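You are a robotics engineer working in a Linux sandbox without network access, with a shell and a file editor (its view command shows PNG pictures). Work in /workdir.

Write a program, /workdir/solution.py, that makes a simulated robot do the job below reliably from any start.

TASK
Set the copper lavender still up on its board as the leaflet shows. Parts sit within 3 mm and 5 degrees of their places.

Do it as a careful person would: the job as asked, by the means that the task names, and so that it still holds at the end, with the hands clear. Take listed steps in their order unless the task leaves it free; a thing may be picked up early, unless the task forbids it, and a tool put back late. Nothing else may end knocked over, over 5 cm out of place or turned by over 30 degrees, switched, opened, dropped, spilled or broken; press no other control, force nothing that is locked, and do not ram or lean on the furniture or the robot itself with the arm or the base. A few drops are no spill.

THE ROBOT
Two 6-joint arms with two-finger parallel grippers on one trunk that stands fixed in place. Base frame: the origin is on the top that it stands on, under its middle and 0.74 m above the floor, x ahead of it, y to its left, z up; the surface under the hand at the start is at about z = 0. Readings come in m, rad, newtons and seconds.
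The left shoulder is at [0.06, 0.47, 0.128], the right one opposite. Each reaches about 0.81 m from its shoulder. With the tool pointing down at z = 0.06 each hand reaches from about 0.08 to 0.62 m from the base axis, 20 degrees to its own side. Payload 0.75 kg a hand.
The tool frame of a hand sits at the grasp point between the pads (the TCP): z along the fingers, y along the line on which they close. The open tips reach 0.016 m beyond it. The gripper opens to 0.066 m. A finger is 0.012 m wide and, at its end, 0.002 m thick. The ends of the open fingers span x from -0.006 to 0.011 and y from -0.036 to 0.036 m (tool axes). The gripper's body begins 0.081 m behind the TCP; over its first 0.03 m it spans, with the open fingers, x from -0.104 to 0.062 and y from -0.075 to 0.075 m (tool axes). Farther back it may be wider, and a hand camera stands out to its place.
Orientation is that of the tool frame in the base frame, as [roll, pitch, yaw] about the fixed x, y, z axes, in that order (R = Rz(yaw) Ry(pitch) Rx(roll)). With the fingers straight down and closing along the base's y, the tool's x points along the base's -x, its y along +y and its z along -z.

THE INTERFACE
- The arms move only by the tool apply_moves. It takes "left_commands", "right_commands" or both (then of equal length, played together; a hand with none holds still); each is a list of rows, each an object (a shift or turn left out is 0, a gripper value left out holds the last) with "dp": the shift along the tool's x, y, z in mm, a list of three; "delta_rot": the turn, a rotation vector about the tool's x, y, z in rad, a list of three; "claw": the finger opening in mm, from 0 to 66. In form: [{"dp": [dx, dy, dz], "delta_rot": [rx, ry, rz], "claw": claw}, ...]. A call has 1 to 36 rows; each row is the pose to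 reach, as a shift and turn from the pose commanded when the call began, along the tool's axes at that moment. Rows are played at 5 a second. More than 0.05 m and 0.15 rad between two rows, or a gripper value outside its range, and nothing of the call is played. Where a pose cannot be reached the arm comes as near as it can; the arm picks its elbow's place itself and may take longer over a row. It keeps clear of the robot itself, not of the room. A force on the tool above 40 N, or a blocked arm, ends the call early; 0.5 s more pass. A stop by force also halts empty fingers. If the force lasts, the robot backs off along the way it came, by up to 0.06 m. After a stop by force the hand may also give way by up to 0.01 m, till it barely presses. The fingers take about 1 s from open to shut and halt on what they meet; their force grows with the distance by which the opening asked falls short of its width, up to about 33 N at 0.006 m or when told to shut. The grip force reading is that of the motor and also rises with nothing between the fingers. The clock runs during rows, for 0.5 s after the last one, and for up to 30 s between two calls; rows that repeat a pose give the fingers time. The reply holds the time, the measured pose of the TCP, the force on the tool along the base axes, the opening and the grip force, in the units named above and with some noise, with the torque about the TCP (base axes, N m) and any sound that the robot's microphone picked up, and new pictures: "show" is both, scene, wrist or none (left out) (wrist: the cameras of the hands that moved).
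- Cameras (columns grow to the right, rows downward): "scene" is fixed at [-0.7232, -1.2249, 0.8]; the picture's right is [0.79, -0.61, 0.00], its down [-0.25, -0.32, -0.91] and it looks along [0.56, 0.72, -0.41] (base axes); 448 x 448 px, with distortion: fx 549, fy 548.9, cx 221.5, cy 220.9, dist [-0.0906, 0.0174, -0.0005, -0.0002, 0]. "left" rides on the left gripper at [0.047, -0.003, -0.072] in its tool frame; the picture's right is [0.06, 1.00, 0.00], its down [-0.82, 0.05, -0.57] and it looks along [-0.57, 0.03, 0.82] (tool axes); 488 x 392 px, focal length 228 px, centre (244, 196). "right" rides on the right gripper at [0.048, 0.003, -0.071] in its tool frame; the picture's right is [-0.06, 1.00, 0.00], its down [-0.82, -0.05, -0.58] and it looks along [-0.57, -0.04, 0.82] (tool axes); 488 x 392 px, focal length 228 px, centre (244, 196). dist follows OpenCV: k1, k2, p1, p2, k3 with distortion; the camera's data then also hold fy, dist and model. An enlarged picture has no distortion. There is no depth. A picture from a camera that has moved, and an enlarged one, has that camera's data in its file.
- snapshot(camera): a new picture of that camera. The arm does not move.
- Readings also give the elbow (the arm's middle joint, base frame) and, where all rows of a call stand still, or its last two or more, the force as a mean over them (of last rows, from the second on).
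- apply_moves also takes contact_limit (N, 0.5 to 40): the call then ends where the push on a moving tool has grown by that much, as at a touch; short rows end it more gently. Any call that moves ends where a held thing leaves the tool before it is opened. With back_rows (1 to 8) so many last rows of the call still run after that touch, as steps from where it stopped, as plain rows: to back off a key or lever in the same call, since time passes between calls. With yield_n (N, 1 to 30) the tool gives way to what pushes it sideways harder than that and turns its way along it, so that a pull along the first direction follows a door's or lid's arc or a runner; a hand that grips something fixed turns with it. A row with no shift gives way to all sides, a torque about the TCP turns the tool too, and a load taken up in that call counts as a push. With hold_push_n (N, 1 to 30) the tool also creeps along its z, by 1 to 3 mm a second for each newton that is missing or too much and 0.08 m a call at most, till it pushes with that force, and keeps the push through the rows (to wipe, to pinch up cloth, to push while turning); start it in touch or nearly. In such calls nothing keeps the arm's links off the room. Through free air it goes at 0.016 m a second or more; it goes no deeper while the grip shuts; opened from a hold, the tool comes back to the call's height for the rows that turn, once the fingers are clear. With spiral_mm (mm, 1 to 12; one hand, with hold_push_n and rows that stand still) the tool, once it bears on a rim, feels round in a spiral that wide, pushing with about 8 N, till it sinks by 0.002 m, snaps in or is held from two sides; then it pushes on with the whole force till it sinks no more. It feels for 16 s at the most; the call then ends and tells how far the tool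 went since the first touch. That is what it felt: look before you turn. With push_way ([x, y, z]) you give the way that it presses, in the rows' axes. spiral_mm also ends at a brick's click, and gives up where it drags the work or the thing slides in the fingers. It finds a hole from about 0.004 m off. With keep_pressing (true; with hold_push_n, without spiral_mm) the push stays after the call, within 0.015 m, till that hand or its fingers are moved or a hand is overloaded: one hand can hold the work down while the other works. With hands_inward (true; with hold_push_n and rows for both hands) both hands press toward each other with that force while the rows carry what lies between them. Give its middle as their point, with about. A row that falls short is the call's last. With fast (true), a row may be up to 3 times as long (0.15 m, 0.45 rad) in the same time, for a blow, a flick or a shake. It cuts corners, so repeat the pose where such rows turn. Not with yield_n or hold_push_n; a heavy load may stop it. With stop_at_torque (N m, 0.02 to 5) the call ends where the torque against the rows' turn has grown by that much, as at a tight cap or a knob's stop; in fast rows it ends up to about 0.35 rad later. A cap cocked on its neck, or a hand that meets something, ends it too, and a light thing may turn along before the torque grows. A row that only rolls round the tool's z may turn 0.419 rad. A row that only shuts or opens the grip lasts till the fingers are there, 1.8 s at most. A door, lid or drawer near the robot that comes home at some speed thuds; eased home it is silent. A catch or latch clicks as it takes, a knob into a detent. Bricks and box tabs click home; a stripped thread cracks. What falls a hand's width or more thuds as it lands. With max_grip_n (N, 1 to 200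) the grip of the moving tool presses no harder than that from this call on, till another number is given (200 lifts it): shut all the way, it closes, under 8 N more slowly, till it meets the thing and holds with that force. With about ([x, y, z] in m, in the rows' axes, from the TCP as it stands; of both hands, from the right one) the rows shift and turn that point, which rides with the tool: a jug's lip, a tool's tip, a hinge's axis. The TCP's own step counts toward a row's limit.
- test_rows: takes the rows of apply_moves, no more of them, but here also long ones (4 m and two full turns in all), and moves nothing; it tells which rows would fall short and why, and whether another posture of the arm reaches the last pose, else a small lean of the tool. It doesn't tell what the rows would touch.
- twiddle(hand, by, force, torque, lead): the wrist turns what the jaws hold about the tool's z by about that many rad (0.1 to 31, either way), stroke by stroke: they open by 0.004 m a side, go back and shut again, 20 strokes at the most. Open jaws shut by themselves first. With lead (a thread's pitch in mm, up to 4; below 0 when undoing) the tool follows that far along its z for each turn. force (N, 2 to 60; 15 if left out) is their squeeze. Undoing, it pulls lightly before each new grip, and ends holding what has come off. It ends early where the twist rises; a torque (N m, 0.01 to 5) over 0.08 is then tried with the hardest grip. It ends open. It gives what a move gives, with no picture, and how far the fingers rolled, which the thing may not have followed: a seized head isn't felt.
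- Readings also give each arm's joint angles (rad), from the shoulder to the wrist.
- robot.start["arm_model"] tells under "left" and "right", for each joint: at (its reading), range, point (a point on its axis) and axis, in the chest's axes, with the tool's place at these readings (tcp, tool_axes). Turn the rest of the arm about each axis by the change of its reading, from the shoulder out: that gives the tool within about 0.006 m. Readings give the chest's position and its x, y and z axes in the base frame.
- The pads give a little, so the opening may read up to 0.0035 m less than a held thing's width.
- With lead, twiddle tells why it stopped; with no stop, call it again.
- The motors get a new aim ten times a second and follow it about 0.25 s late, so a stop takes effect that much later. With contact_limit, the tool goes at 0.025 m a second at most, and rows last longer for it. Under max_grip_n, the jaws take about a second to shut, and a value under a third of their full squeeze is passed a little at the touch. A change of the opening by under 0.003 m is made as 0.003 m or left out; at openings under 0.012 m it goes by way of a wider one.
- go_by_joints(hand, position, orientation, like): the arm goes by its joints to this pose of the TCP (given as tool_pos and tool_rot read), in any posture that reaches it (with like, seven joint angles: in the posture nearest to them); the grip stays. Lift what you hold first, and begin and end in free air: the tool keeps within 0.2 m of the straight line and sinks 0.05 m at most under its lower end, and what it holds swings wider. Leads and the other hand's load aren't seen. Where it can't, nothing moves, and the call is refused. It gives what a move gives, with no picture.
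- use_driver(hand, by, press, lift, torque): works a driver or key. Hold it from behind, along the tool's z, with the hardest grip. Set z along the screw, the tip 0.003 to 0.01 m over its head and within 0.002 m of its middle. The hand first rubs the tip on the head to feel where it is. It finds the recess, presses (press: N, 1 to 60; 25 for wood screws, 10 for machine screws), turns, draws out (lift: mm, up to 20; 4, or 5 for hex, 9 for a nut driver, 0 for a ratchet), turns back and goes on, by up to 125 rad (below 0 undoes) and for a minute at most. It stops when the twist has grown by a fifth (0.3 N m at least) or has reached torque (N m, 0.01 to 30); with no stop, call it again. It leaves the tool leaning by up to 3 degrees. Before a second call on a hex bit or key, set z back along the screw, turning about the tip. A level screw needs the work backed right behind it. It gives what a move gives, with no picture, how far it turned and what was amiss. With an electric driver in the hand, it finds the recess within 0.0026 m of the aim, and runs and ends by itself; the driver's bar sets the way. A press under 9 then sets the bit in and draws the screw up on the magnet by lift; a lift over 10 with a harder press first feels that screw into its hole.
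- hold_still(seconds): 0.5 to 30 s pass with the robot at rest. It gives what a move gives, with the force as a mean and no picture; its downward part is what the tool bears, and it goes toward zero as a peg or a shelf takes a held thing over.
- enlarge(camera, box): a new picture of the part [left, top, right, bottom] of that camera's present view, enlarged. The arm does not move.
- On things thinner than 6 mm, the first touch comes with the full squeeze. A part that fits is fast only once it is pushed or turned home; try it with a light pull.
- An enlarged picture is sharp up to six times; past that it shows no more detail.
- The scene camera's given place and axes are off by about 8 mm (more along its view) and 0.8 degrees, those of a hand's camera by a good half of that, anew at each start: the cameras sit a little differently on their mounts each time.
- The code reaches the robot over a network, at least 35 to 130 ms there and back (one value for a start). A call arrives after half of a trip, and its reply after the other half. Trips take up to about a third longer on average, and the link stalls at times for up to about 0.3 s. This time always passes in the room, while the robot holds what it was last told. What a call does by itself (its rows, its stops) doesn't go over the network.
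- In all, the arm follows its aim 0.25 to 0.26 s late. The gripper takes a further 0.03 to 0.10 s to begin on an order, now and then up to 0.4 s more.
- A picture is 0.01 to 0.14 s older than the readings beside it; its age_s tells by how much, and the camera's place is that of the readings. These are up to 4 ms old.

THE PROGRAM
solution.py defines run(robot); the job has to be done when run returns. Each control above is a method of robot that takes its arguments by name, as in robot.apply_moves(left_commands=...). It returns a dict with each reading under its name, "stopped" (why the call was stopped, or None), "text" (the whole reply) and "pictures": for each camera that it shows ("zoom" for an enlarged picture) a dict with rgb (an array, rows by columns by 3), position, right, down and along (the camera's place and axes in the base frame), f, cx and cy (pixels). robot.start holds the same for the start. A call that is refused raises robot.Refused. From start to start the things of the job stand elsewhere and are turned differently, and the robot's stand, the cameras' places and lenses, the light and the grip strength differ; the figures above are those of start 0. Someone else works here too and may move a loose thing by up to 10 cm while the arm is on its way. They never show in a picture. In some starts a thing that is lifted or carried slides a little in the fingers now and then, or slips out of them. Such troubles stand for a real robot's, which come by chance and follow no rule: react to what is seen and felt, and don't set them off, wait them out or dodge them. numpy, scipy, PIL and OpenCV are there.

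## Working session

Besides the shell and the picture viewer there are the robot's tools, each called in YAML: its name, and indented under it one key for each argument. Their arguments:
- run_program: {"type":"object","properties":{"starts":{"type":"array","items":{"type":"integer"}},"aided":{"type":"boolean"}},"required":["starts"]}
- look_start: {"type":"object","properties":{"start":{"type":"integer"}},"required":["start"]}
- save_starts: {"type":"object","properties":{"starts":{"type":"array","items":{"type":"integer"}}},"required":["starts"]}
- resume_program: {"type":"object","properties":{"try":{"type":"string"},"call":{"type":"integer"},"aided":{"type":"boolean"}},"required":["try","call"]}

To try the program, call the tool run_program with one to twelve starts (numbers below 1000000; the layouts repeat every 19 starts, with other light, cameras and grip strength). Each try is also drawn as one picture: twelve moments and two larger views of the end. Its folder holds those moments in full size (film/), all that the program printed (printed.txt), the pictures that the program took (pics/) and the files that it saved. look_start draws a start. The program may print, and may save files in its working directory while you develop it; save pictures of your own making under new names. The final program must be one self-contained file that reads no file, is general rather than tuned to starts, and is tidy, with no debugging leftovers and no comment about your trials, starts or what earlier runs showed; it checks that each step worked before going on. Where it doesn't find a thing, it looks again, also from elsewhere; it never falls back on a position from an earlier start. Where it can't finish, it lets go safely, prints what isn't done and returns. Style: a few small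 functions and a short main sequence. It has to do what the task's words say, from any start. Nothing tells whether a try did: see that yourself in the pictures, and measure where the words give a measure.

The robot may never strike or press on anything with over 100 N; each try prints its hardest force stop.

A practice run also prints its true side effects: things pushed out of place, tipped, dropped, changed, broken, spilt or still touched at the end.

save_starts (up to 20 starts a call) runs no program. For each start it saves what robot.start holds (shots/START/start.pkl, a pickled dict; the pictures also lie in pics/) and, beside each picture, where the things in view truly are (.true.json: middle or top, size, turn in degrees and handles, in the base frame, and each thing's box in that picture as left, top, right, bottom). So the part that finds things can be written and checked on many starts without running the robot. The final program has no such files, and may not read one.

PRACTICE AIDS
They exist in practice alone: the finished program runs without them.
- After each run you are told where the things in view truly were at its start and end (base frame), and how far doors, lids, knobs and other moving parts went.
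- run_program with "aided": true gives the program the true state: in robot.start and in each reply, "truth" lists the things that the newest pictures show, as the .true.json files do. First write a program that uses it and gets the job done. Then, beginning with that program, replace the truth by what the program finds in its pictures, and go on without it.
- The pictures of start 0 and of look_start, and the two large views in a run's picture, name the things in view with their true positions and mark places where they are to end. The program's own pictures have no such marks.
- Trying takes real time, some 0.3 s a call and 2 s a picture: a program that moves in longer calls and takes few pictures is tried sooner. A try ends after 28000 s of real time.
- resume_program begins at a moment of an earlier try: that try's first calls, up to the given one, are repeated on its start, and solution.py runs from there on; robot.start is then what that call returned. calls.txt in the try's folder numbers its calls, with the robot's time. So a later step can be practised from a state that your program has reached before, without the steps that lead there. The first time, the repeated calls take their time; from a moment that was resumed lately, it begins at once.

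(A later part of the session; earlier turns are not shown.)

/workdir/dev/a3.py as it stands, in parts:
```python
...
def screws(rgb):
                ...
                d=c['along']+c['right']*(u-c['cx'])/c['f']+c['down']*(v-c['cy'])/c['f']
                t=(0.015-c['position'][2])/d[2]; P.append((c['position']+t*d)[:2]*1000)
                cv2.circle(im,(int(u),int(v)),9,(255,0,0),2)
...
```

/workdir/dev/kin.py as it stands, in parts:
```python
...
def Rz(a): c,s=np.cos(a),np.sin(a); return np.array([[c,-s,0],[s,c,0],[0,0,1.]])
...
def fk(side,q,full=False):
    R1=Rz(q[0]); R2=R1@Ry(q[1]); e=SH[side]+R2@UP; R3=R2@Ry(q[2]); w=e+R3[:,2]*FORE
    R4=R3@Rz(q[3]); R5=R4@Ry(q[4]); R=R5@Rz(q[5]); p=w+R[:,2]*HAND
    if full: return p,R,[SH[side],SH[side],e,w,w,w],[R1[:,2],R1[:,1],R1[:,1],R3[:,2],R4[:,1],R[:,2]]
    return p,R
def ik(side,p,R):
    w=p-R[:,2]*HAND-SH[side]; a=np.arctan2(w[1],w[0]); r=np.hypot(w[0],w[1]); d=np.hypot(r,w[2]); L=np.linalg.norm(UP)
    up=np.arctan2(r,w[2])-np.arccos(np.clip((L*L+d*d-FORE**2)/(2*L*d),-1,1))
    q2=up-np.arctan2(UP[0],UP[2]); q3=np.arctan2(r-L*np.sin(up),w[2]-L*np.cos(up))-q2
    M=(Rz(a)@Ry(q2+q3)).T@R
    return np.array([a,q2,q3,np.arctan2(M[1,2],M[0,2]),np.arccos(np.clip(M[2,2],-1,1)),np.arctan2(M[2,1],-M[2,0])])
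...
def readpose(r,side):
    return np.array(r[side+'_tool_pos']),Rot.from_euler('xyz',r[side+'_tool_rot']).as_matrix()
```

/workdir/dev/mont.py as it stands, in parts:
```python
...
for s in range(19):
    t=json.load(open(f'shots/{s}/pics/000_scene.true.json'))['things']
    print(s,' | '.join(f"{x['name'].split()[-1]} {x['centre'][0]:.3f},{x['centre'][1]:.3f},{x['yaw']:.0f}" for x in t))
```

View /workdir/view/a.png

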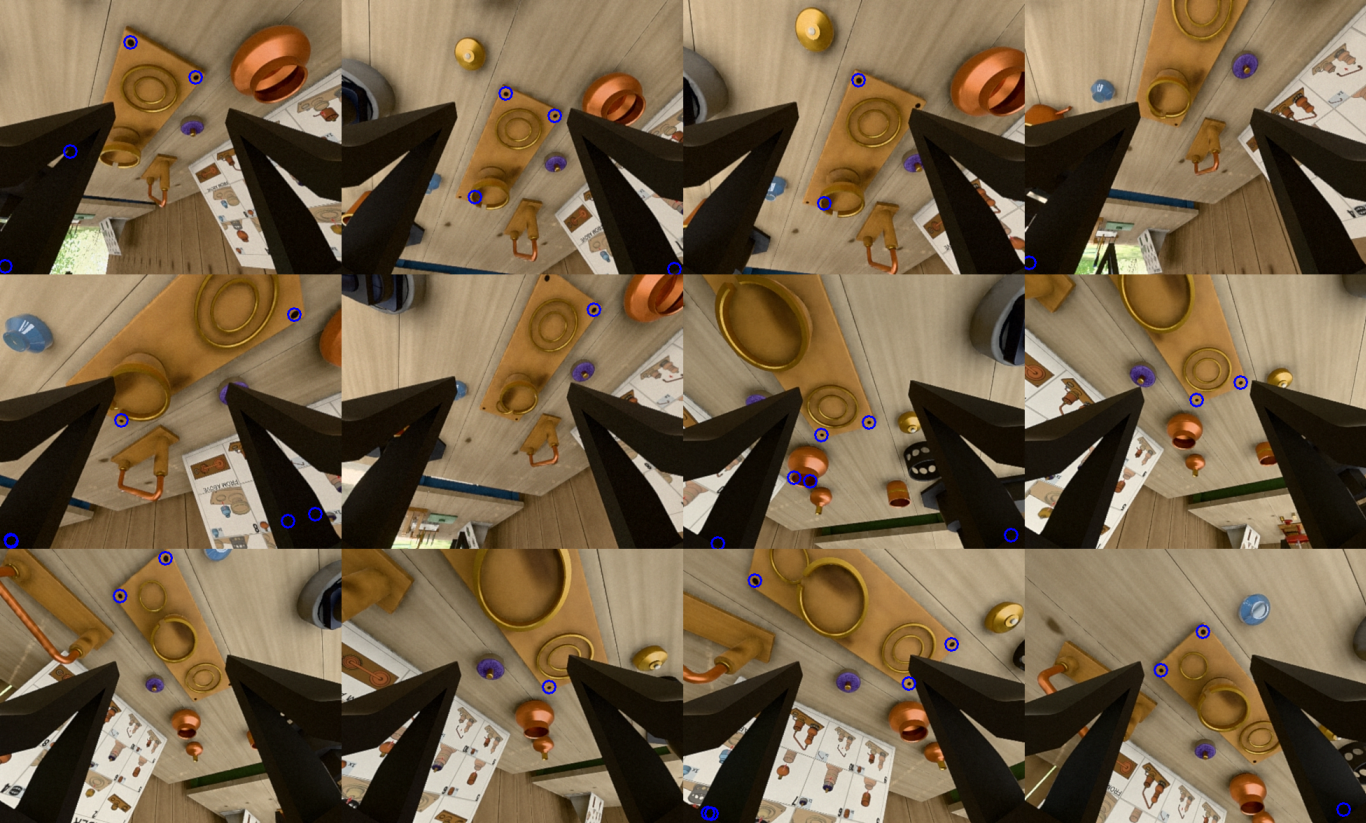

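```bash
cd /workdir && cat > dev/vis.py <<'E'
import numpy as np, cv2
from scipy.spatial.transform import Rotation as Rot
from scipy.ndimage import map_coordinates
class View:
    def __init__(s,pic):
        s.rgb=pic['rgb']; s.f=pic['f']; s.c=np.array([pic['cx'],pic['cy']])-0.5
        s.p=np.array(pic['position'])*1000
        s.R=Rot.from_matrix(np.array([pic['right'],pic['down'],pic['along']]).T).as_matrix()
        lab=cv2.cvtColor(s.rgb.astype(np.float32)/255,cv2.COLOR_RGB2Lab)
        s.lab=cv2.GaussianBlur(lab,(0,0),0.6)
    def pix(s,X):  # camera frame
        return X[...,:2]/np.maximum(X[...,2:],1)*s.f+s.c
class Lathe:
    def __init__(s,prof,at=(0,0,0),gap=0):
        # prof: (r,z,crease) counter-clockwise (outside going up)
        a=np.array(prof,float); s.rz=a[:,:2]; s.crease=a[:,2]; s.at=np.array(at,float); s.gap=gap
        s.lo=s.rz[:,1].min(); s.hi=s.rz[:,1].max(); s.rmax=s.rz[:,0].max()
        m=np.zeros((int((s.hi-s.lo)*8)+16,int(s.rmax*8)+16),np.uint8)
        cv2.fillPoly(m,[np.round((s.rz-[0,s.lo-1])*8*16).astype(np.int32)],1,shift=4)
        s.solid=cv2.erode(m,np.ones((5,5)))>0
    def samples(s,eye,step):
        e=eye-s.at; rho=np.hypot(e[0],e[1])+1e-6; pc=np.arctan2(e[1],e[0])
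        a=s.rz; d=np.roll(a,-1,0)-a; ln=np.linalg.norm(d,axis=1); nr,nz=d[:,1]/ln,-d[:,0]/ln
        k=nz*(e[2]-a[:,1])-nr*a[:,0]
        out=[]
        for i,(r,z) in enumerate(a):
            if r>0.5:
                n=max(10,int(2*np.pi*r/step)); ph=np.arange(n)*2*np.pi/n
                f1=nr[i]*rho*np.cos(ph-pc)+k[i]>0; f0=nr[i-1]*rho*np.cos(ph-pc)+k[i-1]>0
                convex=d[i-1,0]*d[i,1]-d[i-1,1]*d[i,0]>0
                sil=(f0!=f1)&convex
                ok=sil|(f0&f1&(s.crease[i]>0))
                if s.crease[i]<0: ok[:]=False
                out+=[(i,0,p,0,w) for p,w in zip(ph[ok],np.where(sil,1,s.crease[i])[ok])]
            if abs(nr[i])>0.05 and abs(k[i]/(nr[i]*rho))<1 and nr[i]>0:
                dp=np.arccos(-k[i]/(nr[i]*rho)); n=int(ln[i]/step+0.5)
                out+=[(i,(j+0.5)/n,pc+sg*dp,1,1) for j in range(n) for sg in(-1,1)]
        S=np.array(out).reshape(-1,5)
        if s.gap: S=S[np.cos(S[:,2])<np.cos(s.gap)]
        return S
    def points(s,S,rz=None,at=None):
        a=s.rz if rz is None else rz; i=S[:,0].astype(int); d=(np.roll(a,-1,0)-a)[i]; q=a[i]+d*S[:,1:2]
        c,n=np.cos(S[:,2]),np.sin(S[:,2])
        P=np.c_[q[:,0]*c,q[:,0]*n,q[:,1]]+(s.at if at is None else at)
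        T=np.where(S[:,3:4]>0,np.c_[d[:,0]*c,d[:,0]*n,d[:,1]],np.c_[-n,c,0*c])
        return P,T/np.linalg.norm(T,axis=1,keepdims=True)
    def hides(s,P,eye):
        P=P-s.at; d=eye-s.at-P; L=np.linalg.norm(d,axis=1); d=d/L[:,None]
        mid=np.array([0,0,(s.lo+s.hi)/2]); rad=np.hypot(s.rmax,(s.hi-s.lo)/2)
        t0=((mid-P)*d).sum(1); h2=rad**2-((mid-P)**2).sum(1)+t0**2
        near=np.flatnonzero((h2>0)&(t0+rad>0)); out=np.zeros(len(P),bool)
        if len(near):
            h=np.sqrt(h2[near]); a=np.maximum(t0[near]-h,0); b=np.maximum(t0[near]+h,0)
            t=a[:,None]+(b-a)[:,None]*np.linspace(0,1,int(rad*2.5))
            X=P[near,None]+t[...,None]*d[near,None]
            r=np.clip(np.hypot(X[...,0],X[...,1])*8+.5,0,s.solid.shape[1]-1).astype(int); z=np.clip((X[...,2]-s.lo+1)*8+.5,0,s.solid.shape[0]-1).astype(int)
            out[near]=s.solid[z,r].any(1)
        return out
def edges(v,uv,nrm,w):
    """edge strength along the normals: offsets, response"""
    s=np.arange(-w-1,w+1.01,0.5); tan=nrm[:,::-1]*[1,-1]; acc=0
    for t in(-1.5,0,1.5):
        g=(uv[:,None]+s[:,None]*nrm[:,None]+t*tan[:,None]).astype(np.float32)
        acc=acc+cv2.remap(v.lab,g[...,0],g[...,1],cv2.INTER_CUBIC,borderMode=cv2.BORDER_REPLICATE)/3
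    g=np.linalg.norm(acc[:,2:]-acc[:,:-2],axis=2)
    a,b,c=g[:,:-2],g[:,1:-1],g[:,2:]
    peak=(b>a)&(b>=c)
    off=s[2:-2]+0.25*(a-c)/np.minimum(a-2*b+c,-1e-6)*peak
    return off,b*peak
def pick(off,st,sig):
    w=st**2/(st**2+2.5**2)*np.sqrt(st)*np.exp(-0.5*(off/sig)**2)
    k=w.argmax(1); i=np.arange(len(k)); s=st[i,k]
    return off[i,k],s**2/(s**2+2.5**2)*w[i,k]/(w.sum(1)+1e-9)
def fingermask(v):
    L=v.lab[...,0]; m=((L<22)&(np.hypot(v.lab[...,1],v.lab[...,2])<14)).astype(np.uint8)
    m=cv2.morphologyEx(m,cv2.MORPH_OPEN,np.ones((7,7)))
    n,lab,st,_=cv2.connectedComponentsWithStats(m); H,W=m.shape
    k=[i for i in range(1,n) if st[i,1]+st[i,3]>=H-1 or (st[i,4]>1500 and (st[i,0]==0 or st[i,0]+st[i,2]>=W))]
    return cv2.dilate(np.isin(lab,k).astype(np.uint8),np.ones((9,9)))>0
E
cat > dev/ba.py <<'E'
# bundle adjustment of shapes, object places and camera poses
import pickle,sys,json; sys.path.insert(0,'dev')
from vis import *
from kin import Rz
import scipy.sparse as sp
from scipy.sparse.linalg import spsolve
class Model:
    def __init__(s,spec,par): s.spec=spec; s.par=dict(par); s.build()
    def raw(s,par=None): return s.spec(type('P',(),par or s.par))
    def build(s): s.L={n:[Lathe(*x) for x in v] for n,v in s.raw().items()}
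def gather(M,v,objs,step_px=5):
    """objs: name->(pos,yaw). returns list of (name,k,S)"""
    out=[]; H,W=v.rgb.shape[:2]
    if not hasattr(v,'mask'): v.mask=fingermask(v)
    for n,(pos,yaw) in objs.items():
        if getattr(v,'only',None) and n not in v.only: continue
        Ro=Rz(yaw); eye=Ro.T@(v.p-pos)
        for k,l in enumerate(M.L[n]):
            X=v.R.T@(Ro@l.at+pos-v.p)
            if X[2]<20: continue
            u=v.pix(X); m=(l.rmax+l.hi)*2*v.f/X[2]
            if u[0]<-m or u[1]<-m or u[0]>W+m or u[1]>H+m: continue
            S=l.samples(eye,step_px*X[2]/v.f)
            if not len(S): continue
            P,T=l.points(S); Pw=P@Ro.T+pos; uv=v.pix((Pw-v.p)@v.R)
            ok=(uv[:,0]>4)&(uv[:,1]>4)&(uv[:,0]<W-5)&(uv[:,1]<H-5)
            S,Pw,uv=S[ok],Pw[ok],uv[ok]
            ok=~v.mask[uv[:,1].astype(int),uv[:,0].astype(int)]; S,Pw=S[ok],Pw[ok]
            for n2,(p2,y2) in objs.items():
                if np.linalg.norm(p2-pos)>330: continue
                for l2 in M.L[n2]:
                    if len(S) and l2.rmax>5:
                        ok=~l2.hides((Pw-p2)@Rz(y2),Rz(y2).T@(v.p-p2)); S,Pw=S[ok],Pw[ok]
            if len(S): out.append((n,k,S))
    return out
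def draw(M,v,objs,sc=2):
    im=cv2.resize(v.rgb[:,:,::-1],None,fx=sc,fy=sc,interpolation=cv2.INTER_CUBIC)
    for n,k,S in gather(M,v,objs,4):
        pos,yaw=objs[n]; P,T=M.L[n][k].points(S); uv=v.pix((P@Rz(yaw).T+pos-v.p)@v.R)
        for u in (uv+.5)*sc-.5: cv2.circle(im,(int(u[0]*16),int(u[1]*16)),12,(255,255,0),-1,cv2.LINE_AA,4)
    return im
def adjust(M,views,scenes,sig,free=(),camprior=(8,0.05),objprior=0.3,parprior=2.0,objfree=True):
    """views have .scene (key in scenes). One Gauss-Newton step"""
    free=list(free); ok=[(sc,n) for sc in scenes for n in scenes[sc]]; oi={k:len(free)+3*i for i,k in enumerate(ok)}; c0=len(free)+3*len(ok); N=c0+6*len(views)
    H=np.zeros((N,N)); g=np.zeros(N); base=M.raw(); pert=[M.raw({**M.par,f:M.par[f]+0.01}) for f in free]; stats=[]
    for vi,v in enumerate(views):
        objs=scenes[v.scene]; rs=[]
        for n,k,S in gather(M,v,objs):
            pos,yaw=objs[n]; Ro=Rz(yaw); l=M.L[n][k]; P,T=l.points(S); Pw=P@Ro.T+pos; X=(Pw-v.p)@v.R; uv=v.pix(X)
            t=v.pix(X+0.01*(T@Ro.T)@v.R)-uv; t/=np.linalg.norm(t,axis=1,keepdims=True)+1e-12; nrm=t[:,::-1]*[1,-1]
            sg=sig*max(1,(v.f/X[:,2].mean())**0.5/1.5)
            off,w=pick(*edges(v,uv,nrm,np.ceil(2.5*sg)),sg); w=w*S[:,4]/(1+(off/(0.5*sg))**2)/0.5**2/3
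            G=np.c_[nrm,-(nrm*X[:,:2]).sum(1)/X[:,2]]*v.f/X[:,2:]; Gw=G@v.R.T
            cols=[c0+6*vi+j for j in range(6)]+[oi[v.scene,n]+j for j in range(3)]
            J=[-Gw,-np.cross(Pw-v.p,Gw),Gw[:,:2],np.cross(Pw-pos,Gw)[:,2:]]
            for fi,pp in enumerate(pert):
                x=pp[n][k]
                if x[:2]!=base[n][k][:2]:
                    P2,_=l.points(S,np.array(x[0],float)[:,:2],np.array(x[1],float) if len(x)>1 else None); J.append((((P2-P)@Ro.T)*Gw).sum(1,keepdims=True)/0.01); cols.append(fi)
            J=np.hstack(J); H[np.ix_(cols,cols)]+=J.T@(J*w[:,None]); g[cols]+=J.T@(w*off); rs.append((off,w))
        if rs:
            o=np.concatenate([a for a,b in rs]); w=np.concatenate([b for a,b in rs]); stats.append((len(o),np.sqrt((w*o*o).sum()/(w.sum()+1e-9))))
        if not hasattr(v,'p0'): v.p0,v.R0=v.p.copy(),v.R.copy()
        i=c0+6*vi; wp=np.repeat(1/np.array(getattr(v,'prior',camprior))**2,3); v.H=H[i:i+6,i:i+6].copy()
        H[range(i,i+6),range(i,i+6)]+=wp; g[i:i+6]+=wp*np.r_[v.p0-v.p,Rot.from_matrix(v.R0@v.R.T).as_rotvec()]
    for fi,f in enumerate(free): H[fi,fi]+=1/parprior**2
    for (sc,n),i in oi.items():
        wp=np.array([1/objprior**2]*2+[1e4]) if n!='board' else np.array([0.01,0.01,100])
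        if not objfree: wp=wp*0+1e12
        H[range(i,i+3),range(i,i+3)]+=wp
        if n!='board' and objfree: g[i:i+2]+=wp[:2]*(TRUE[sc][n][0]-scenes[sc][n][0])[:2]
    x=np.linalg.solve(H,g); M.sd=dict(zip(free,np.sqrt(np.diag(np.linalg.inv(H)))))
    for fi,f in enumerate(free): M.par[f]+=x[fi]
    if free: M.build()
    for (sc,n),i in oi.items():
        pos,yaw=scenes[sc][n]; scenes[sc][n]=(pos+[x[i],x[i+1],0],yaw+x[i+2])
    for vi,v in enumerate(views):
        i=c0+6*vi; v.p=v.p+x[i:i+3]; v.R=Rot.from_rotvec(x[i+3:i+6]).as_matrix()@v.R
    return np.array(stats)
TRUE={}
def truth(s):
    T=json.load(open(f'shots/{s}/pics/000_scene.true.json'))['things']; o={}
    for t in T:
        n=t['name'].split()[-1]; p=np.array([*t['centre'][:2],0])*1000; y=np.radians(t['yaw'])
        if n=='cooler': p=p-Rz(y)@[20.5,0,0]
        if n not in('leaflet','holder','pipe'): o[n]=(p,y)
    TRUE[s]=dict(o); return o
def coarse(M,v,objs,rng=40,scale=False):
    """shift search by rotating the camera"""
    UV=[];NR=[]
    for n,k,S in gather(M,v,objs):
        pos,yaw=objs[n]; Ro=Rz(yaw); P,T=M.L[n][k].points(S); X=(P@Ro.T+pos-v.p)@v.R; uv=v.pix(X)
        t=v.pix(X+0.01*(T@Ro.T)@v.R)-uv; t/=np.linalg.norm(t,axis=1,keepdims=True)+1e-12; UV.append(X); NR.append(t[:,::-1]*[1,-1])
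    if not UV: return
    X=np.vstack(UV); NR=np.vstack(NR); b=max(1,v.f/300)
    lab=cv2.GaussianBlur(v.lab,(0,0),b); gx=cv2.Sobel(lab,-1,1,0)/8*b; gy=cv2.Sobel(lab,-1,0,1)/8*b
    best=(-1,); a=np.arange(-rng,rng+1e-9,1.5*b*1000/v.f)/1000
    for ax in a:
        Rs=Rot.from_rotvec(np.c_[a*0+ax,a,a*0]).as_matrix(); uv=v.pix(X@Rs).astype(np.float32)
        e=np.linalg.norm(cv2.remap(gx,uv[...,0],uv[...,1],1)*NR[:,:1]+cv2.remap(gy,uv[...,0],uv[...,1],1)*NR[:,1:],axis=2)
        sc=(e/(e+3)).mean(1); k=sc.argmax()
        if sc[k]>best[0]: best=(sc[k],Rs[k])
    if not hasattr(v,'p0'): v.p0,v.R0=v.p.copy(),v.R.copy()
    v.R=v.R@best[1]
E
cat > dev/shapes.py <<'E'
PAR=dict(bz=15,sx=152,sy=49,sr=4.5,sh=0.5, x1=-100,x2=40,x3=115, o1=45,o2=42.5,o3=41.3,oh=6, i1=26.5,i2=24.2,i3=23.2,ih=5, f1=25.3,f2=23,f3=22,fh=5,
 t1=39,t2=36,t3=34.6,th=65,tf=55,tb=50,tr=38,tp=18,tq=30,tqh=8,
 bu_z1=15,bu_r2=20.5,bu_z2=17.5,bu_r3=8,bu_z3=23,bu_z4=26,bu_w=3.5,
 ri_i=36.5,
 bo_n=27.5,bo_c=26.2,bo_i=25,bo_nz=51,bo_r1=44,bo_z1=36,bo_z0=26,bo_r2=44.5,bo_z2=17,bo_r3=39,bo_z3=8,bo_s=35,
 co_o=27.5,co_c=26.2,co_i=25,co_bz=28,co_bh=2,co_z=7,co_s=24,co_l=10,co_li=21,co_r=28.5,
 si_r=24.3,si_h=15,si_i=23,si_k=5.5,
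 he_o=8.5,he_c=6.8,he_i=5,he_z=46,he_r1=11,he_z1=42,he_r2=26,he_z2=33,he_r3=31,he_z3=27,he_z4=20,he_r5=30.5,he_z5=13,he_r6=27,he_z6=7,he_s=24,
 fl_z1=20,fl_n=10.5,fl_z2=30,fl_i=9,
 cl_b=33.5,cl_h=70,cl_i=31,cl_o=8.5,cl_c=6.8,cl_ii=5,cl_z=78,cl_t=92.5)
def spec(p):
    def seat(a,b,c,h,z): return [(a,z,.3),(a,z+h,1),(b,z+h,1),(c,z+h-(b-c),1),(c,z,.3)]
    z=p.bz
    board=[([(0,z,0),(p.sr,z,1),(p.sr,z+p.sh,0),(0,z+p.sh,0)],(a*p.sx,b*p.sy,0)) for a in(-1,1) for b in(-1,1)]
    board+=[(seat(p.o1,p.o2,p.o3,p.oh,z),(p.x1,0,0)),(seat(p.i1,p.i2,p.i3,p.ih,z),(p.x1,0,0)),(seat(p.f1,p.f2,p.f3,p.fh,z),(p.x3,0,0)),
      (seat(p.t1,p.t2,p.t3,p.th-p.tf,p.tf),(p.x2,0,0),0.22),
      ([(0,z,0),(p.tq,z,.3),(p.tq,z+p.tqh,.3),(p.tp,z+p.tqh,0),(p.tp,p.tb,0),(p.tr,p.tb,.3),(p.tr,p.tf,-1),(0,p.tf,0)],(p.x2,0,0))]
    return dict(board=board,
     burner=[([(0,0,0),(22,0,1),(22,p.bu_z1,0),(p.bu_r2,p.bu_z2,0),(p.bu_r3,p.bu_z3,.5),(p.bu_r3,p.bu_z4,1),(p.bu_w,p.bu_z4,1),(p.bu_w,31,0),(0,31,0)],)],
     ring=[([(40,0,1),(40,48,.5),(p.ri_i,48,.5),(p.ri_i,0,1)],)],
     boiler=[([(0,0,0),(p.bo_s,0,1),(p.bo_s,p.bo_z3,0),(p.bo_r3,p.bo_z3,0),(p.bo_r2,p.bo_z2,0),(46,p.bo_z0,0),(p.bo_r1,p.bo_z1,0),(p.bo_n,p.bo_nz,1),(p.bo_n,64,1),(p.bo_c,64,1),(p.bo_i,64-p.bo_c+p.bo_i,1),(p.bo_i,p.bo_nz,0),(0,p.bo_nz,0)],)],
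     column=[([(p.co_s,0,1),(p.co_s,p.co_z,0),(p.co_o,p.co_z,1),(p.co_o,p.co_bz-p.co_bh,.5),(p.co_r,p.co_bz,0),(p.co_o,p.co_bz+p.co_bh,.5),(p.co_o,50,1),(p.co_c,50,1),(p.co_i,50-p.co_c+p.co_i,1),(p.co_i,p.co_l,.5),(p.co_li,p.co_l,.5),(p.co_li,0,1)],)],
     sieve=[([(0,0,0),(p.si_r,0,1),(p.si_r,p.si_h,.5),(p.si_i,p.si_h-.01,1),(p.si_k,p.si_h,1),(p.si_k,33,0),(p.si_k-1,34,0),(0,34,0)],)],
     head=[([(0,0,0),(p.he_s,0,1),(p.he_s,p.he_z6,0),(p.he_r6,p.he_z6,0),(p.he_r5,p.he_z5,0),(32.5,p.he_z4,0),(p.he_r3,p.he_z3,0),(p.he_r2,p.he_z2,0),(p.he_r1,p.he_z1,0),(p.he_o,p.he_z,1),(p.he_o,62,1),(p.he_c,62,1),(p.he_i,62-p.he_c+p.he_i,1),(p.he_i,50,0),(0,50,0)],)],
     flask=[([(0,0,0),(21,0,1),(21,p.fl_z1,0),(p.fl_n,p.fl_z2,.5),(p.fl_n,39,.5),(p.fl_i,39,.5),(p.fl_i,30,0),(0,30,0)],)],
     cooler=[([(0,0,0),(p.cl_b,0,1),(p.cl_b,p.cl_h-3,.5),(34.6,p.cl_h-2.6,0),(35,p.cl_h-1.5,0),(34.5,p.cl_h-.4,0),(33.5,p.cl_h,0),(p.cl_i,p.cl_h-.6,1),(p.cl_i,40,0),(0,40,0)],),
             ([(0,p.cl_z,0),(p.cl_o,p.cl_z,1),(p.cl_o,p.cl_t,1),(p.cl_c,p.cl_t,1),(p.cl_ii,p.cl_t-p.cl_c+p.cl_ii,1),(p.cl_ii,p.cl_z+3,0),(0,p.cl_z+3,0)],)])
E
cat > dev/b1.py <<'E'
import sys; sys.path.insert(0,'dev')
from ba import *
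import shapes
M=Model(shapes.spec,shapes.PAR)
objs=truth(0); objs['board']=(np.array([269.,-38,0]),-np.pi/2)
L=pickle.load(open('runs/005_start0/log.pkl','rb'))['log']
V=[]
for r in L:
    s=r['side']
    if s in r.get('pictures',{}):
        v=View(r['pictures'][s]); v.scene=0; v.r={k:x for k,x in r.items() if k!='pictures'}; V.append(v)
ims=[]
for v in [V[6],V[30],V[61],V[73]]:
    coarse(M,v,objs,60)
    for sg in(4,3,2): adjust(M,[v],{0:objs},sg,objfree=False)
    ims.append(draw(M,v,objs))
cv2.imwrite('view/a.png',np.vstack([np.hstack(ims[:2]),np.hstack(ims[2:])]))
E
time python3 dev/b1.py
```

```text
real	0m1.680s
user	0m1.417s
sys	0m0.449s
```

View /workdir/view/a.png

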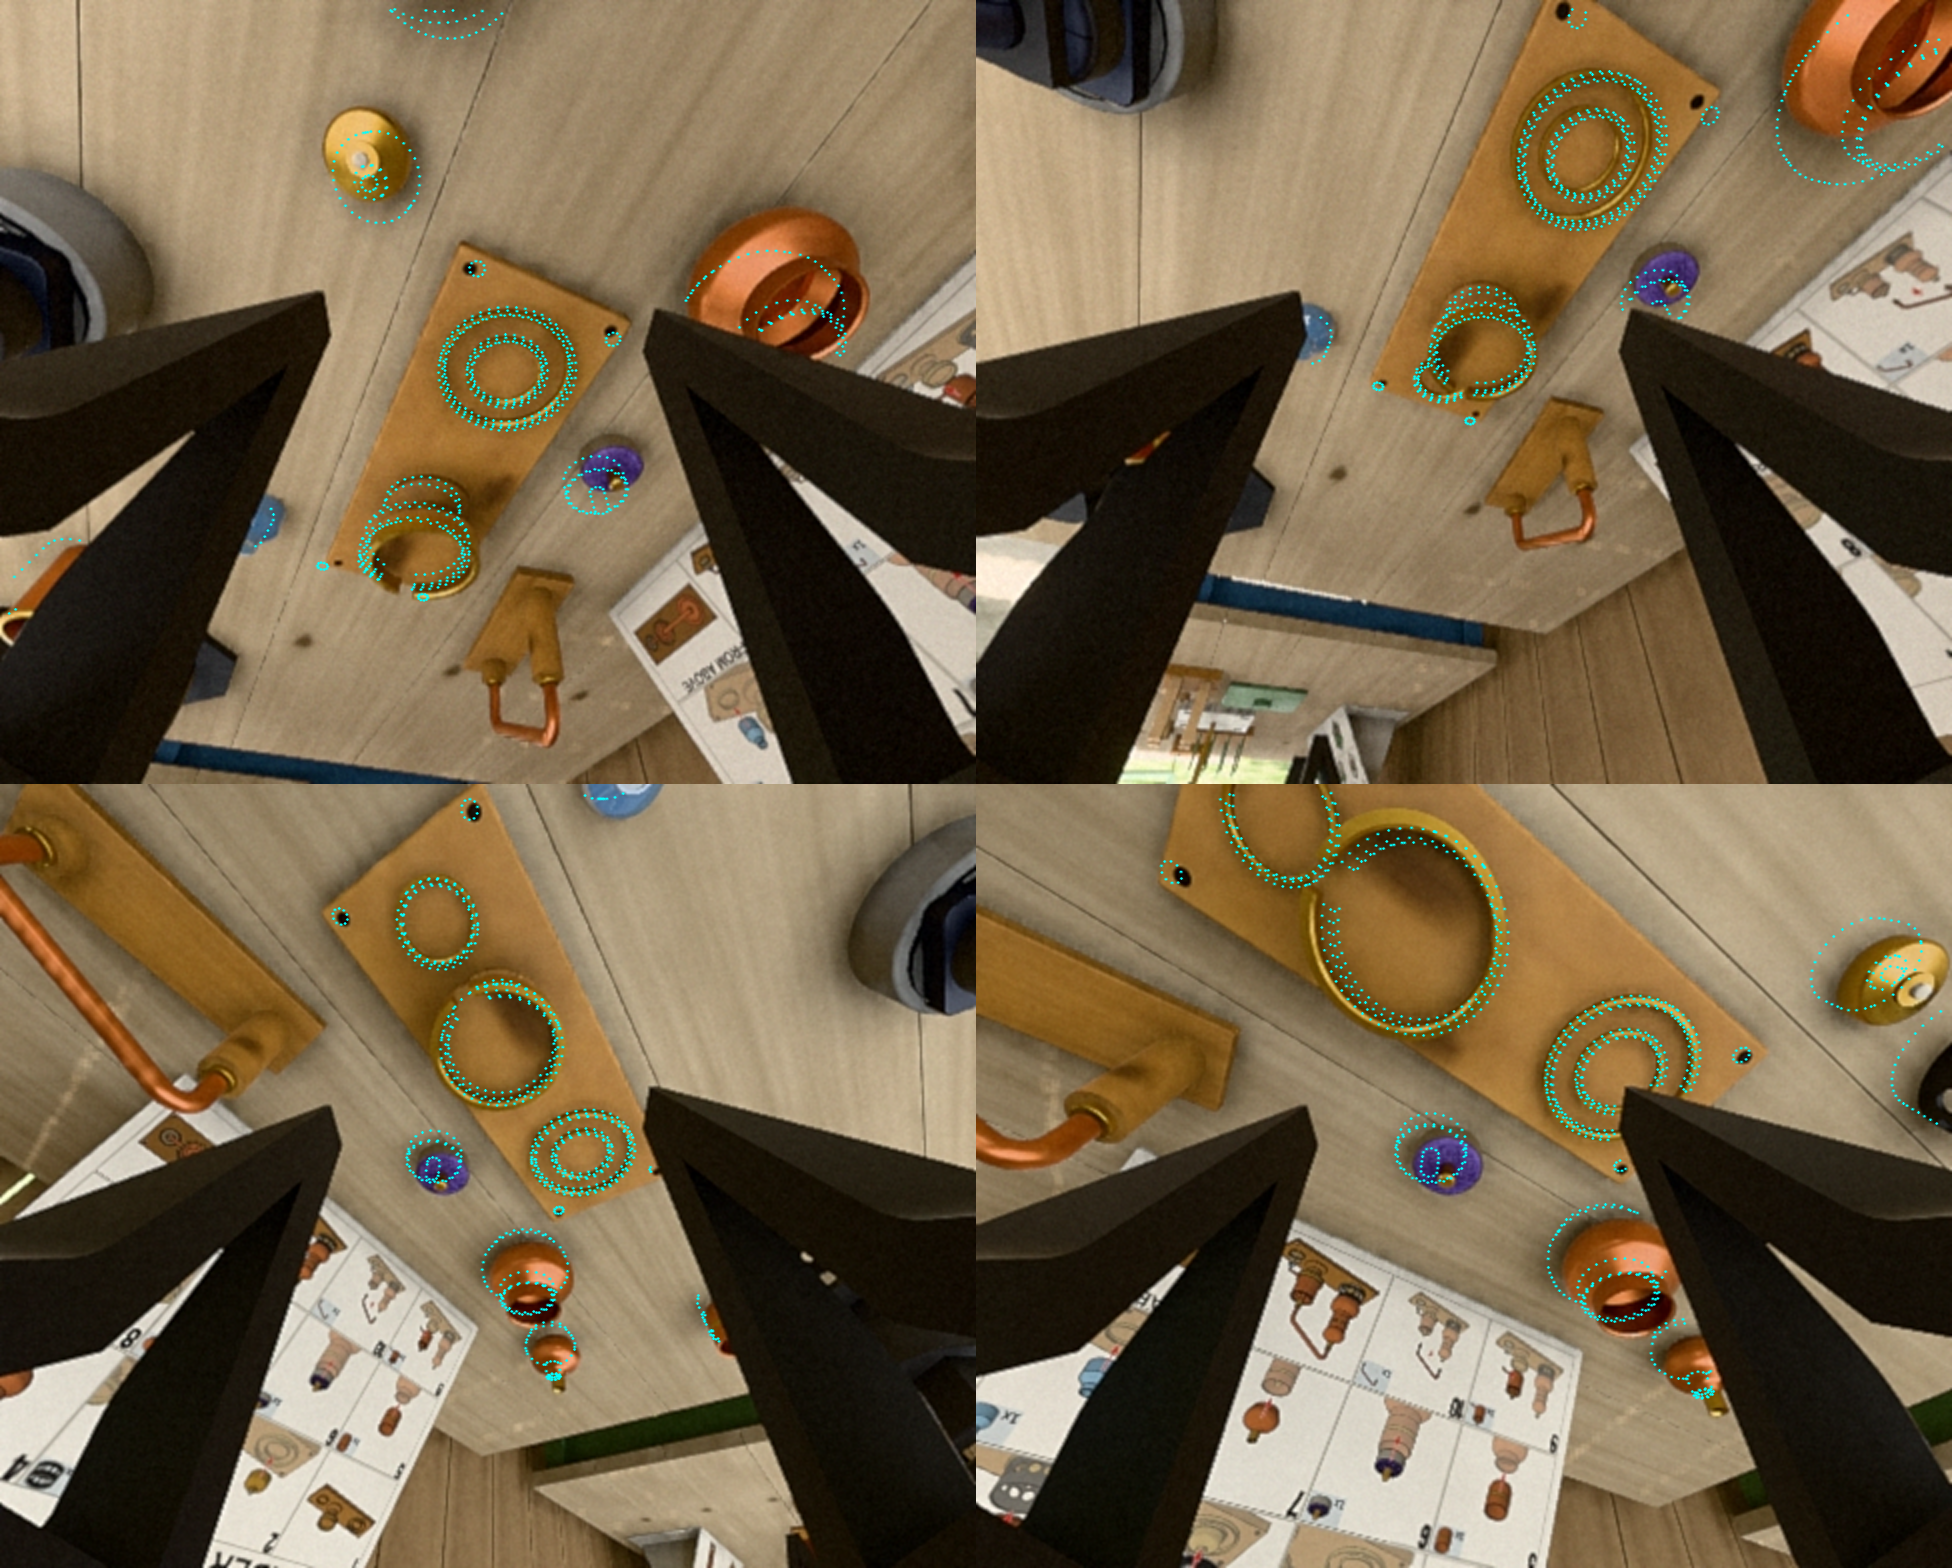

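```bash
cd /workdir && cat > dev/a4.py <<'E'
import pickle,sys,cv2; sys.path.insert(0,'dev')
from kin import *
from a3 import screws
from scipy.optimize import least_squares
np.set_printoptions(precision=2,suppress=True,linewidth=200)
L=pickle.load(open('runs/005_start0/log.pkl','rb'))['log']+pickle.load(open('runs/006_start0/log.pkl','rb'))['log']
P0=np.array([[220,114,15],[318,114,15],[220,-190,15],[318,-190,15],[386,-1,17],[144,-172,17],[150,131,15]])/1000
obs=[];F=[]
for r in L:
    s=r['side']
    if s in r.get('pictures',{}):
        c=r['pictures'][s]; S=[(u,v,range(4)) for u,v,a in screws(c['rgb'])]
        im=c['rgb'].astype(float)
        for k,m in((4,(im[...,2]>1.35*im[...,1])&(im[...,2]>50)&(im[...,0]>im[...,1])),(5,(im[...,2]>1.15*im[...,0])&(im[...,1]>1.1*im[...,0])&(im[...,2]>70)),(6,(im[...,1]>0.66*im[...,0])&(im[...,2]<0.35*im[...,0])&(im[...,0]>70))):
            m=cv2.morphologyEx(m.astype(np.uint8),cv2.MORPH_CLOSE,np.ones((5,5)))
            n,lab,st,cen=cv2.connectedComponentsWithStats(m)
            for i in range(1,n):
                if st[i,4]>80 and st[i,0]>0 and st[i,1]>0:
                    pts=cv2.convexHull(np.argwhere(lab==i)[:,::-1].astype(np.int32)); mm=cv2.moments(pts); S.append((mm['m10']/mm['m00'],mm['m01']/mm['m00'],[k]))
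        q=ik(s,*readpose(r,s)); p,R=fk(s,q)
        Rc=np.array([c['right'],c['down'],c['along']]).T
        F.append((s,q,R.T@(c['position']-p),R.T@Rc,c['f']))
        for u,v,ks in S:
            d=Rc@[(u+.5-c['cx'])/c['f'],(v+.5-c['cy'])/c['f'],1]; X=c['position']+d*(0.015-c['position'][2])/d[2]
            for k in ks:
                if np.linalg.norm(X-P0[k])<(0.025 if k<4 else 0.04): obs.append((len(F)-1,k,u+.5-c['cx'],v+.5-c['cy']))
obs=np.array(obs); print(len(F),len(obs),np.bincount(obs[:,1].astype(int)))
def grav(q):
    return np.array([0,1.2*np.sin(q[1]+.2)+0.9*np.sin(q[1]+q[2])+0.25*np.sin(q[1]+q[2]+q[4]),0.9*np.sin(q[1]+q[2])+0.25*np.sin(q[1]+q[2]+q[4]),0,0.25*np.sin(q[1]+q[2]+q[4]),0])
def cams(x):
    C=[]
    for s,q,t,Rc,f in F:
        y=x[21:39] if s=='left' else x[39:57]
        p,R=fk(s,q+y[:6]+y[12:18]*grav(q)); C.append((p+R@(t+y[6:9]),R@Rot.from_rotvec(y[9:12]).as_matrix()@Rc))
    return C
def res(x):
    C=cams(x); P=P0+x[:21].reshape(7,3); out=[]
    for i,k,u,v in obs:
        p,R=C[int(i)]; X=R.T@(P[int(k)]-p); out+=[(X[0]/X[2]*228.4-u)*(1 if k<4 else .4),(X[1]/X[2]*228.4-v)*(1 if k<4 else .4)]
    pr=np.r_[[.02]*12,[.0005,.0005,.003]*3,([.05]*6+[.005]*3+[.01]*3+[.03]*6)*2]
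    return np.r_[out,x/pr]
sol=least_squares(res,np.zeros(57),loss='soft_l1',x_scale=0.01)
x=sol.x; print((P0+x[:21].reshape(7,3))*1000); print(x[21:].reshape(6,6)*1000)
r=res(x)[:2*len(obs)].reshape(-1,2)
for k in range(7): print(k,np.median(np.abs(r[obs[:,1]==k]),0),np.percentile(np.abs(r[obs[:,1]==k]),90,axis=0))
pickle.dump(cams(x),open('dev/cams0.pkl','wb'))
E
time python3 dev/a4.py
```

```text
121 371 [ 40  86  39  32 104  46  24]
[[ 225.95   98.67   15.95]
 [ 323.72   97.15   15.9 ]
 [ 221.69 -199.77   14.76]
 [ 319.76 -201.12   14.82]
 [ 386.5    -4.62   18.01]
 [ 143.6  -172.03   17.41]
 [ 154.39  131.29    8.61]]
[[-23.37 -10.67   6.38  29.77 -50.98  56.28]
 [ -1.71   0.39   1.58   5.65   0.73   1.32]
 [  0.     3.81  -6.83  -0.   -10.84  -0.  ]
 [-11.09  16.2  -20.    -7.65  33.29  -1.14]
 [  1.83  -0.02   0.88   2.56   0.34  -0.07]
 [  0.    -3.87   2.29  -0.    -5.16   0.  ]]
0 [0.18 0.2 ] [0.47 0.38]
1 [0.1  0.12] [0.33 0.3 ]
2 [0.1  0.08] [0.28 0.3 ]
3 [0.12 0.11] [0.24 0.22]
4 [0.66 0.29] [4.7  1.66]
5 [0.61 0.57] [2.14 2.18]
6 [0.47 0.25] [2.11 1.66]
real	0m7.617s
user	0m9.471s
sys	0m0.166s
```

```bash
cd /workdir && cat > dev/b2.py <<'E'
import sys; sys.path.insert(0,'dev')
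from ba import *
import shapes
def load():
    L=pickle.load(open('runs/005_start0/log.pkl','rb'))['log']+pickle.load(open('runs/006_start0/log.pkl','rb'))['log']
    C=pickle.load(open('dev/cams0.pkl','rb')); V=[];k=0
    for r in L:
        s=r['side']
        for cam in (s,'zoom'):
            if cam in r.get('pictures',{}):
                v=View(r['pictures'][cam]); v.scene=0; v.r={a:x for a,x in r.items() if a!='pictures'}; v.zoom=cam=='zoom'
                if cam==s: k+=1
                v.p,v.R=C[k-1][0]*1000,C[k-1][1]; V.append(v)
    return V
if __name__=='__main__':
    par=dict(shapes.PAR,sx=149,bz=14.5,sr=4,x1=-100,x2=40,x3=115,th=72,tf=62,tb=57)
    M=Model(shapes.spec,par)
    objs=truth(0); objs['board']=(np.array([272.8,-51.3,0]),np.radians(-90.8))
    V=load(); Z=[v for v in V if v.zoom]
    ims=[draw(M,v,objs,1.3) for v in [Z[i] for i in(12,13,14,17,18,19)]]
    cv2.imwrite('view/a.png',np.vstack([np.hstack(ims[:3]),np.hstack(ims[3:])]))
E
time python3 dev/b2.py
```

```text
real	0m1.255s
user	0m1.155s
sys	0m0.407s
```

View /workdir/view/a.png

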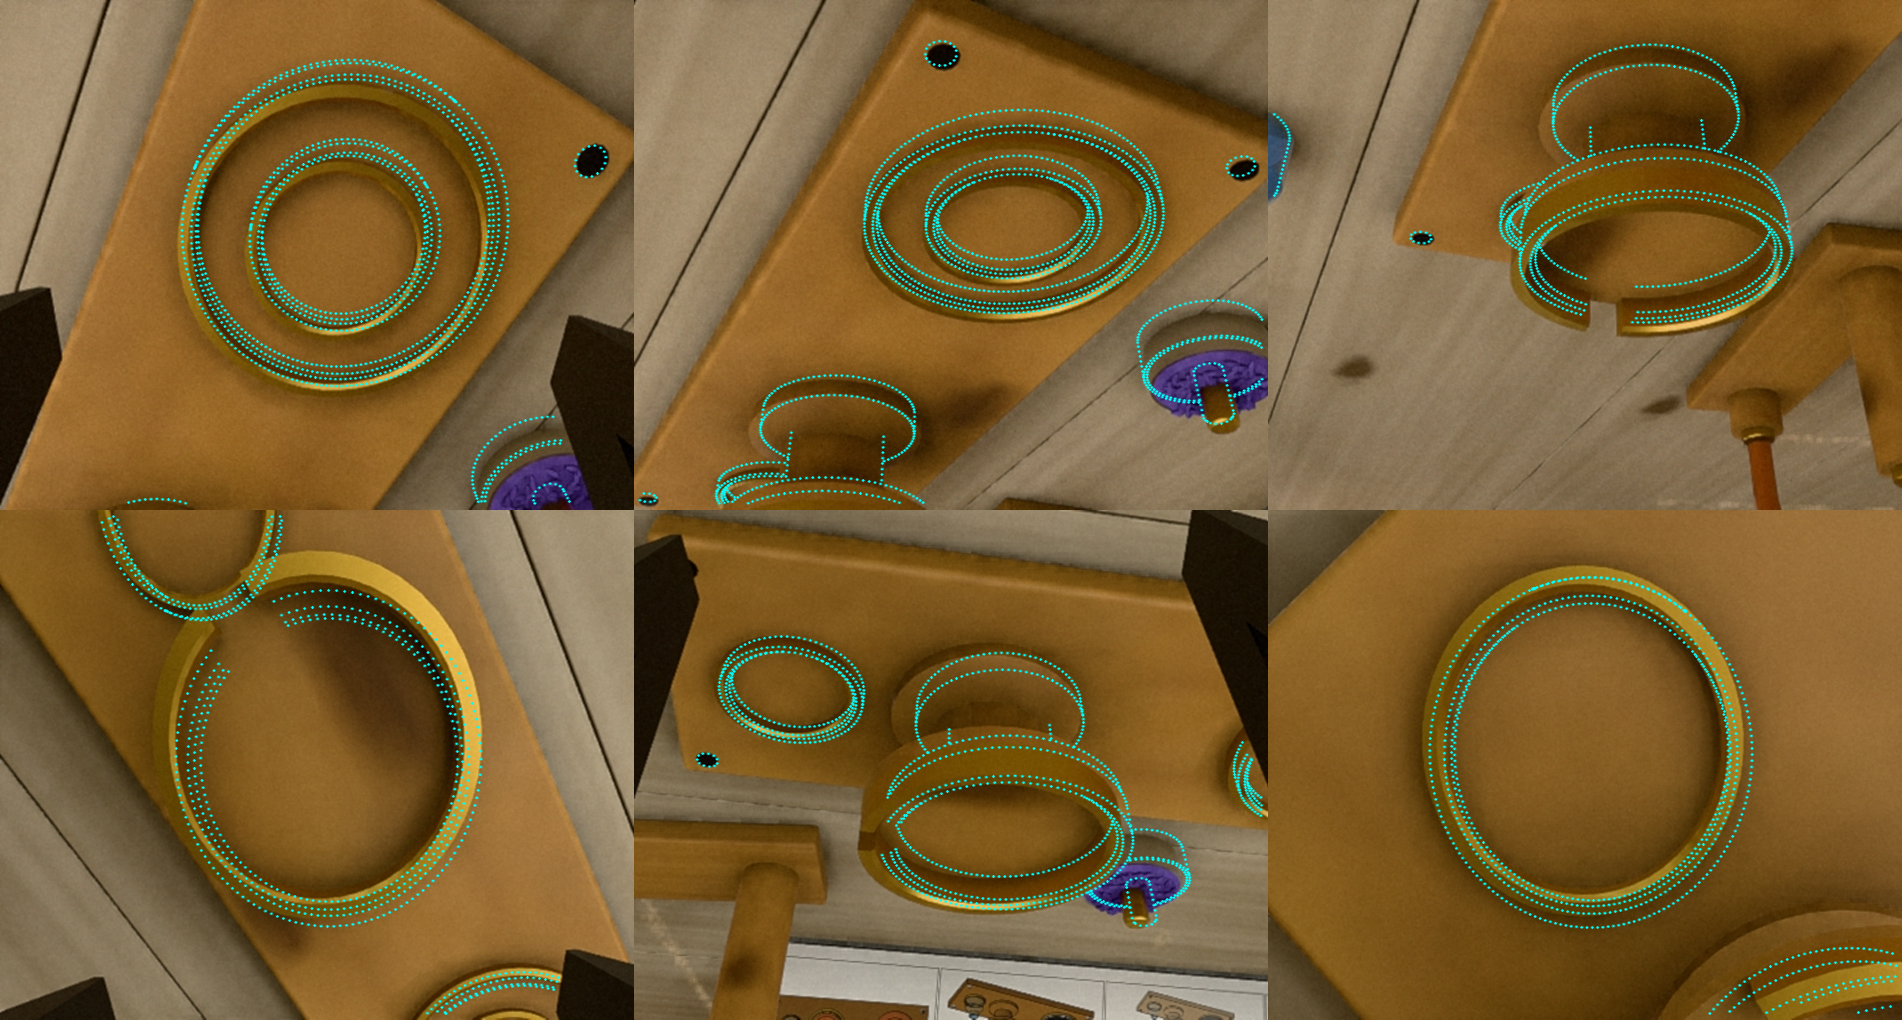

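```bash
cd /workdir && cat > dev/b3.py <<'E'
import sys; sys.path.insert(0,'dev')
from b2 import *
np.set_printoptions(precision=2,suppress=True,linewidth=200)
par=dict(shapes.PAR,sx=149,bz=14.5,sr=4,x1=-95,x2=45,x3=116,th=73,tf=63,tb=57,t1=39.5,t2=36,t3=34.6,tq=33,tr=39,tqh=6,tp=17)
M=Model(shapes.spec,par)
objs={'board':(np.array([272.8,-51.3,0]),np.radians(-90.8))}
V=load(); Z=[v for v in V if v.zoom]
B=[Z[i] for i in(12,13,14,17,18,19,20)]
W=[v for v in V if not v.zoom][:97:2]
free='sr x1 x2 x3 o1 o2 o3 oh i1 i2 i3 ih f1 f2 f3 fh t1 t2 t3 th tf tb tr tp tq tqh'.split()
for sg in(3,3,2,2,2,1.5,1.5,1.2,1.2,1,1):
    st=adjust(M,B+W,{0:objs},sg,free,camprior=(0.5,0.003),objfree=False,parprior=1)
    print(st.mean(0),end='')
print({k:round(M.par[k],2) for k in free})
pickle.dump(M.par,open('dev/par1.pkl','wb'))
ims=[draw(M,v,objs,1.3) for v in B[:6]]
cv2.imwrite('view/a.png',np.vstack([np.hstack(ims[:3]),np.hstack(ims[3:])]))
E
time python3 dev/b3.py
```

```text
[483.16   1.14][483.3    0.93][481.23   0.68][421.14   0.68][421.07   0.64][420.43   0.52][479.59   0.51][406.34   0.45][479.88   0.44][479.3    0.38][439.93   0.37]{'sr': np.float64(3.46), 'x1': np.float64(-95.03), 'x2': np.float64(45.32), 'x3': np.float64(117.33), 'o1': np.float64(44.11), 'o2': np.float64(41.26), 'o3': np.float64(41.27), 'oh': np.float64(4.04), 'i1': np.float64(25.6), 'i2': np.float64(23.47), 'i3': np.float64(23.23), 'ih': np.float64(2.77), 'f1': np.float64(25.06), 'f2': np.float64(22.8), 'f3': np.float64(21.75), 'fh': np.float64(4.94), 't1': np.float64(41.0), 't2': np.float64(36.86), 't3': np.float64(35.58), 'th': np.float64(73.75), 'tf': np.float64(62.82), 'tb': np.float64(55.1), 'tr': np.float64(39.2), 'tp': np.float64(17.57), 'tq': np.float64(33.92), 'tqh': np.float64(5.92)}
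real	0m8.222s
user	0m9.264s
sys	0m0.416s
```

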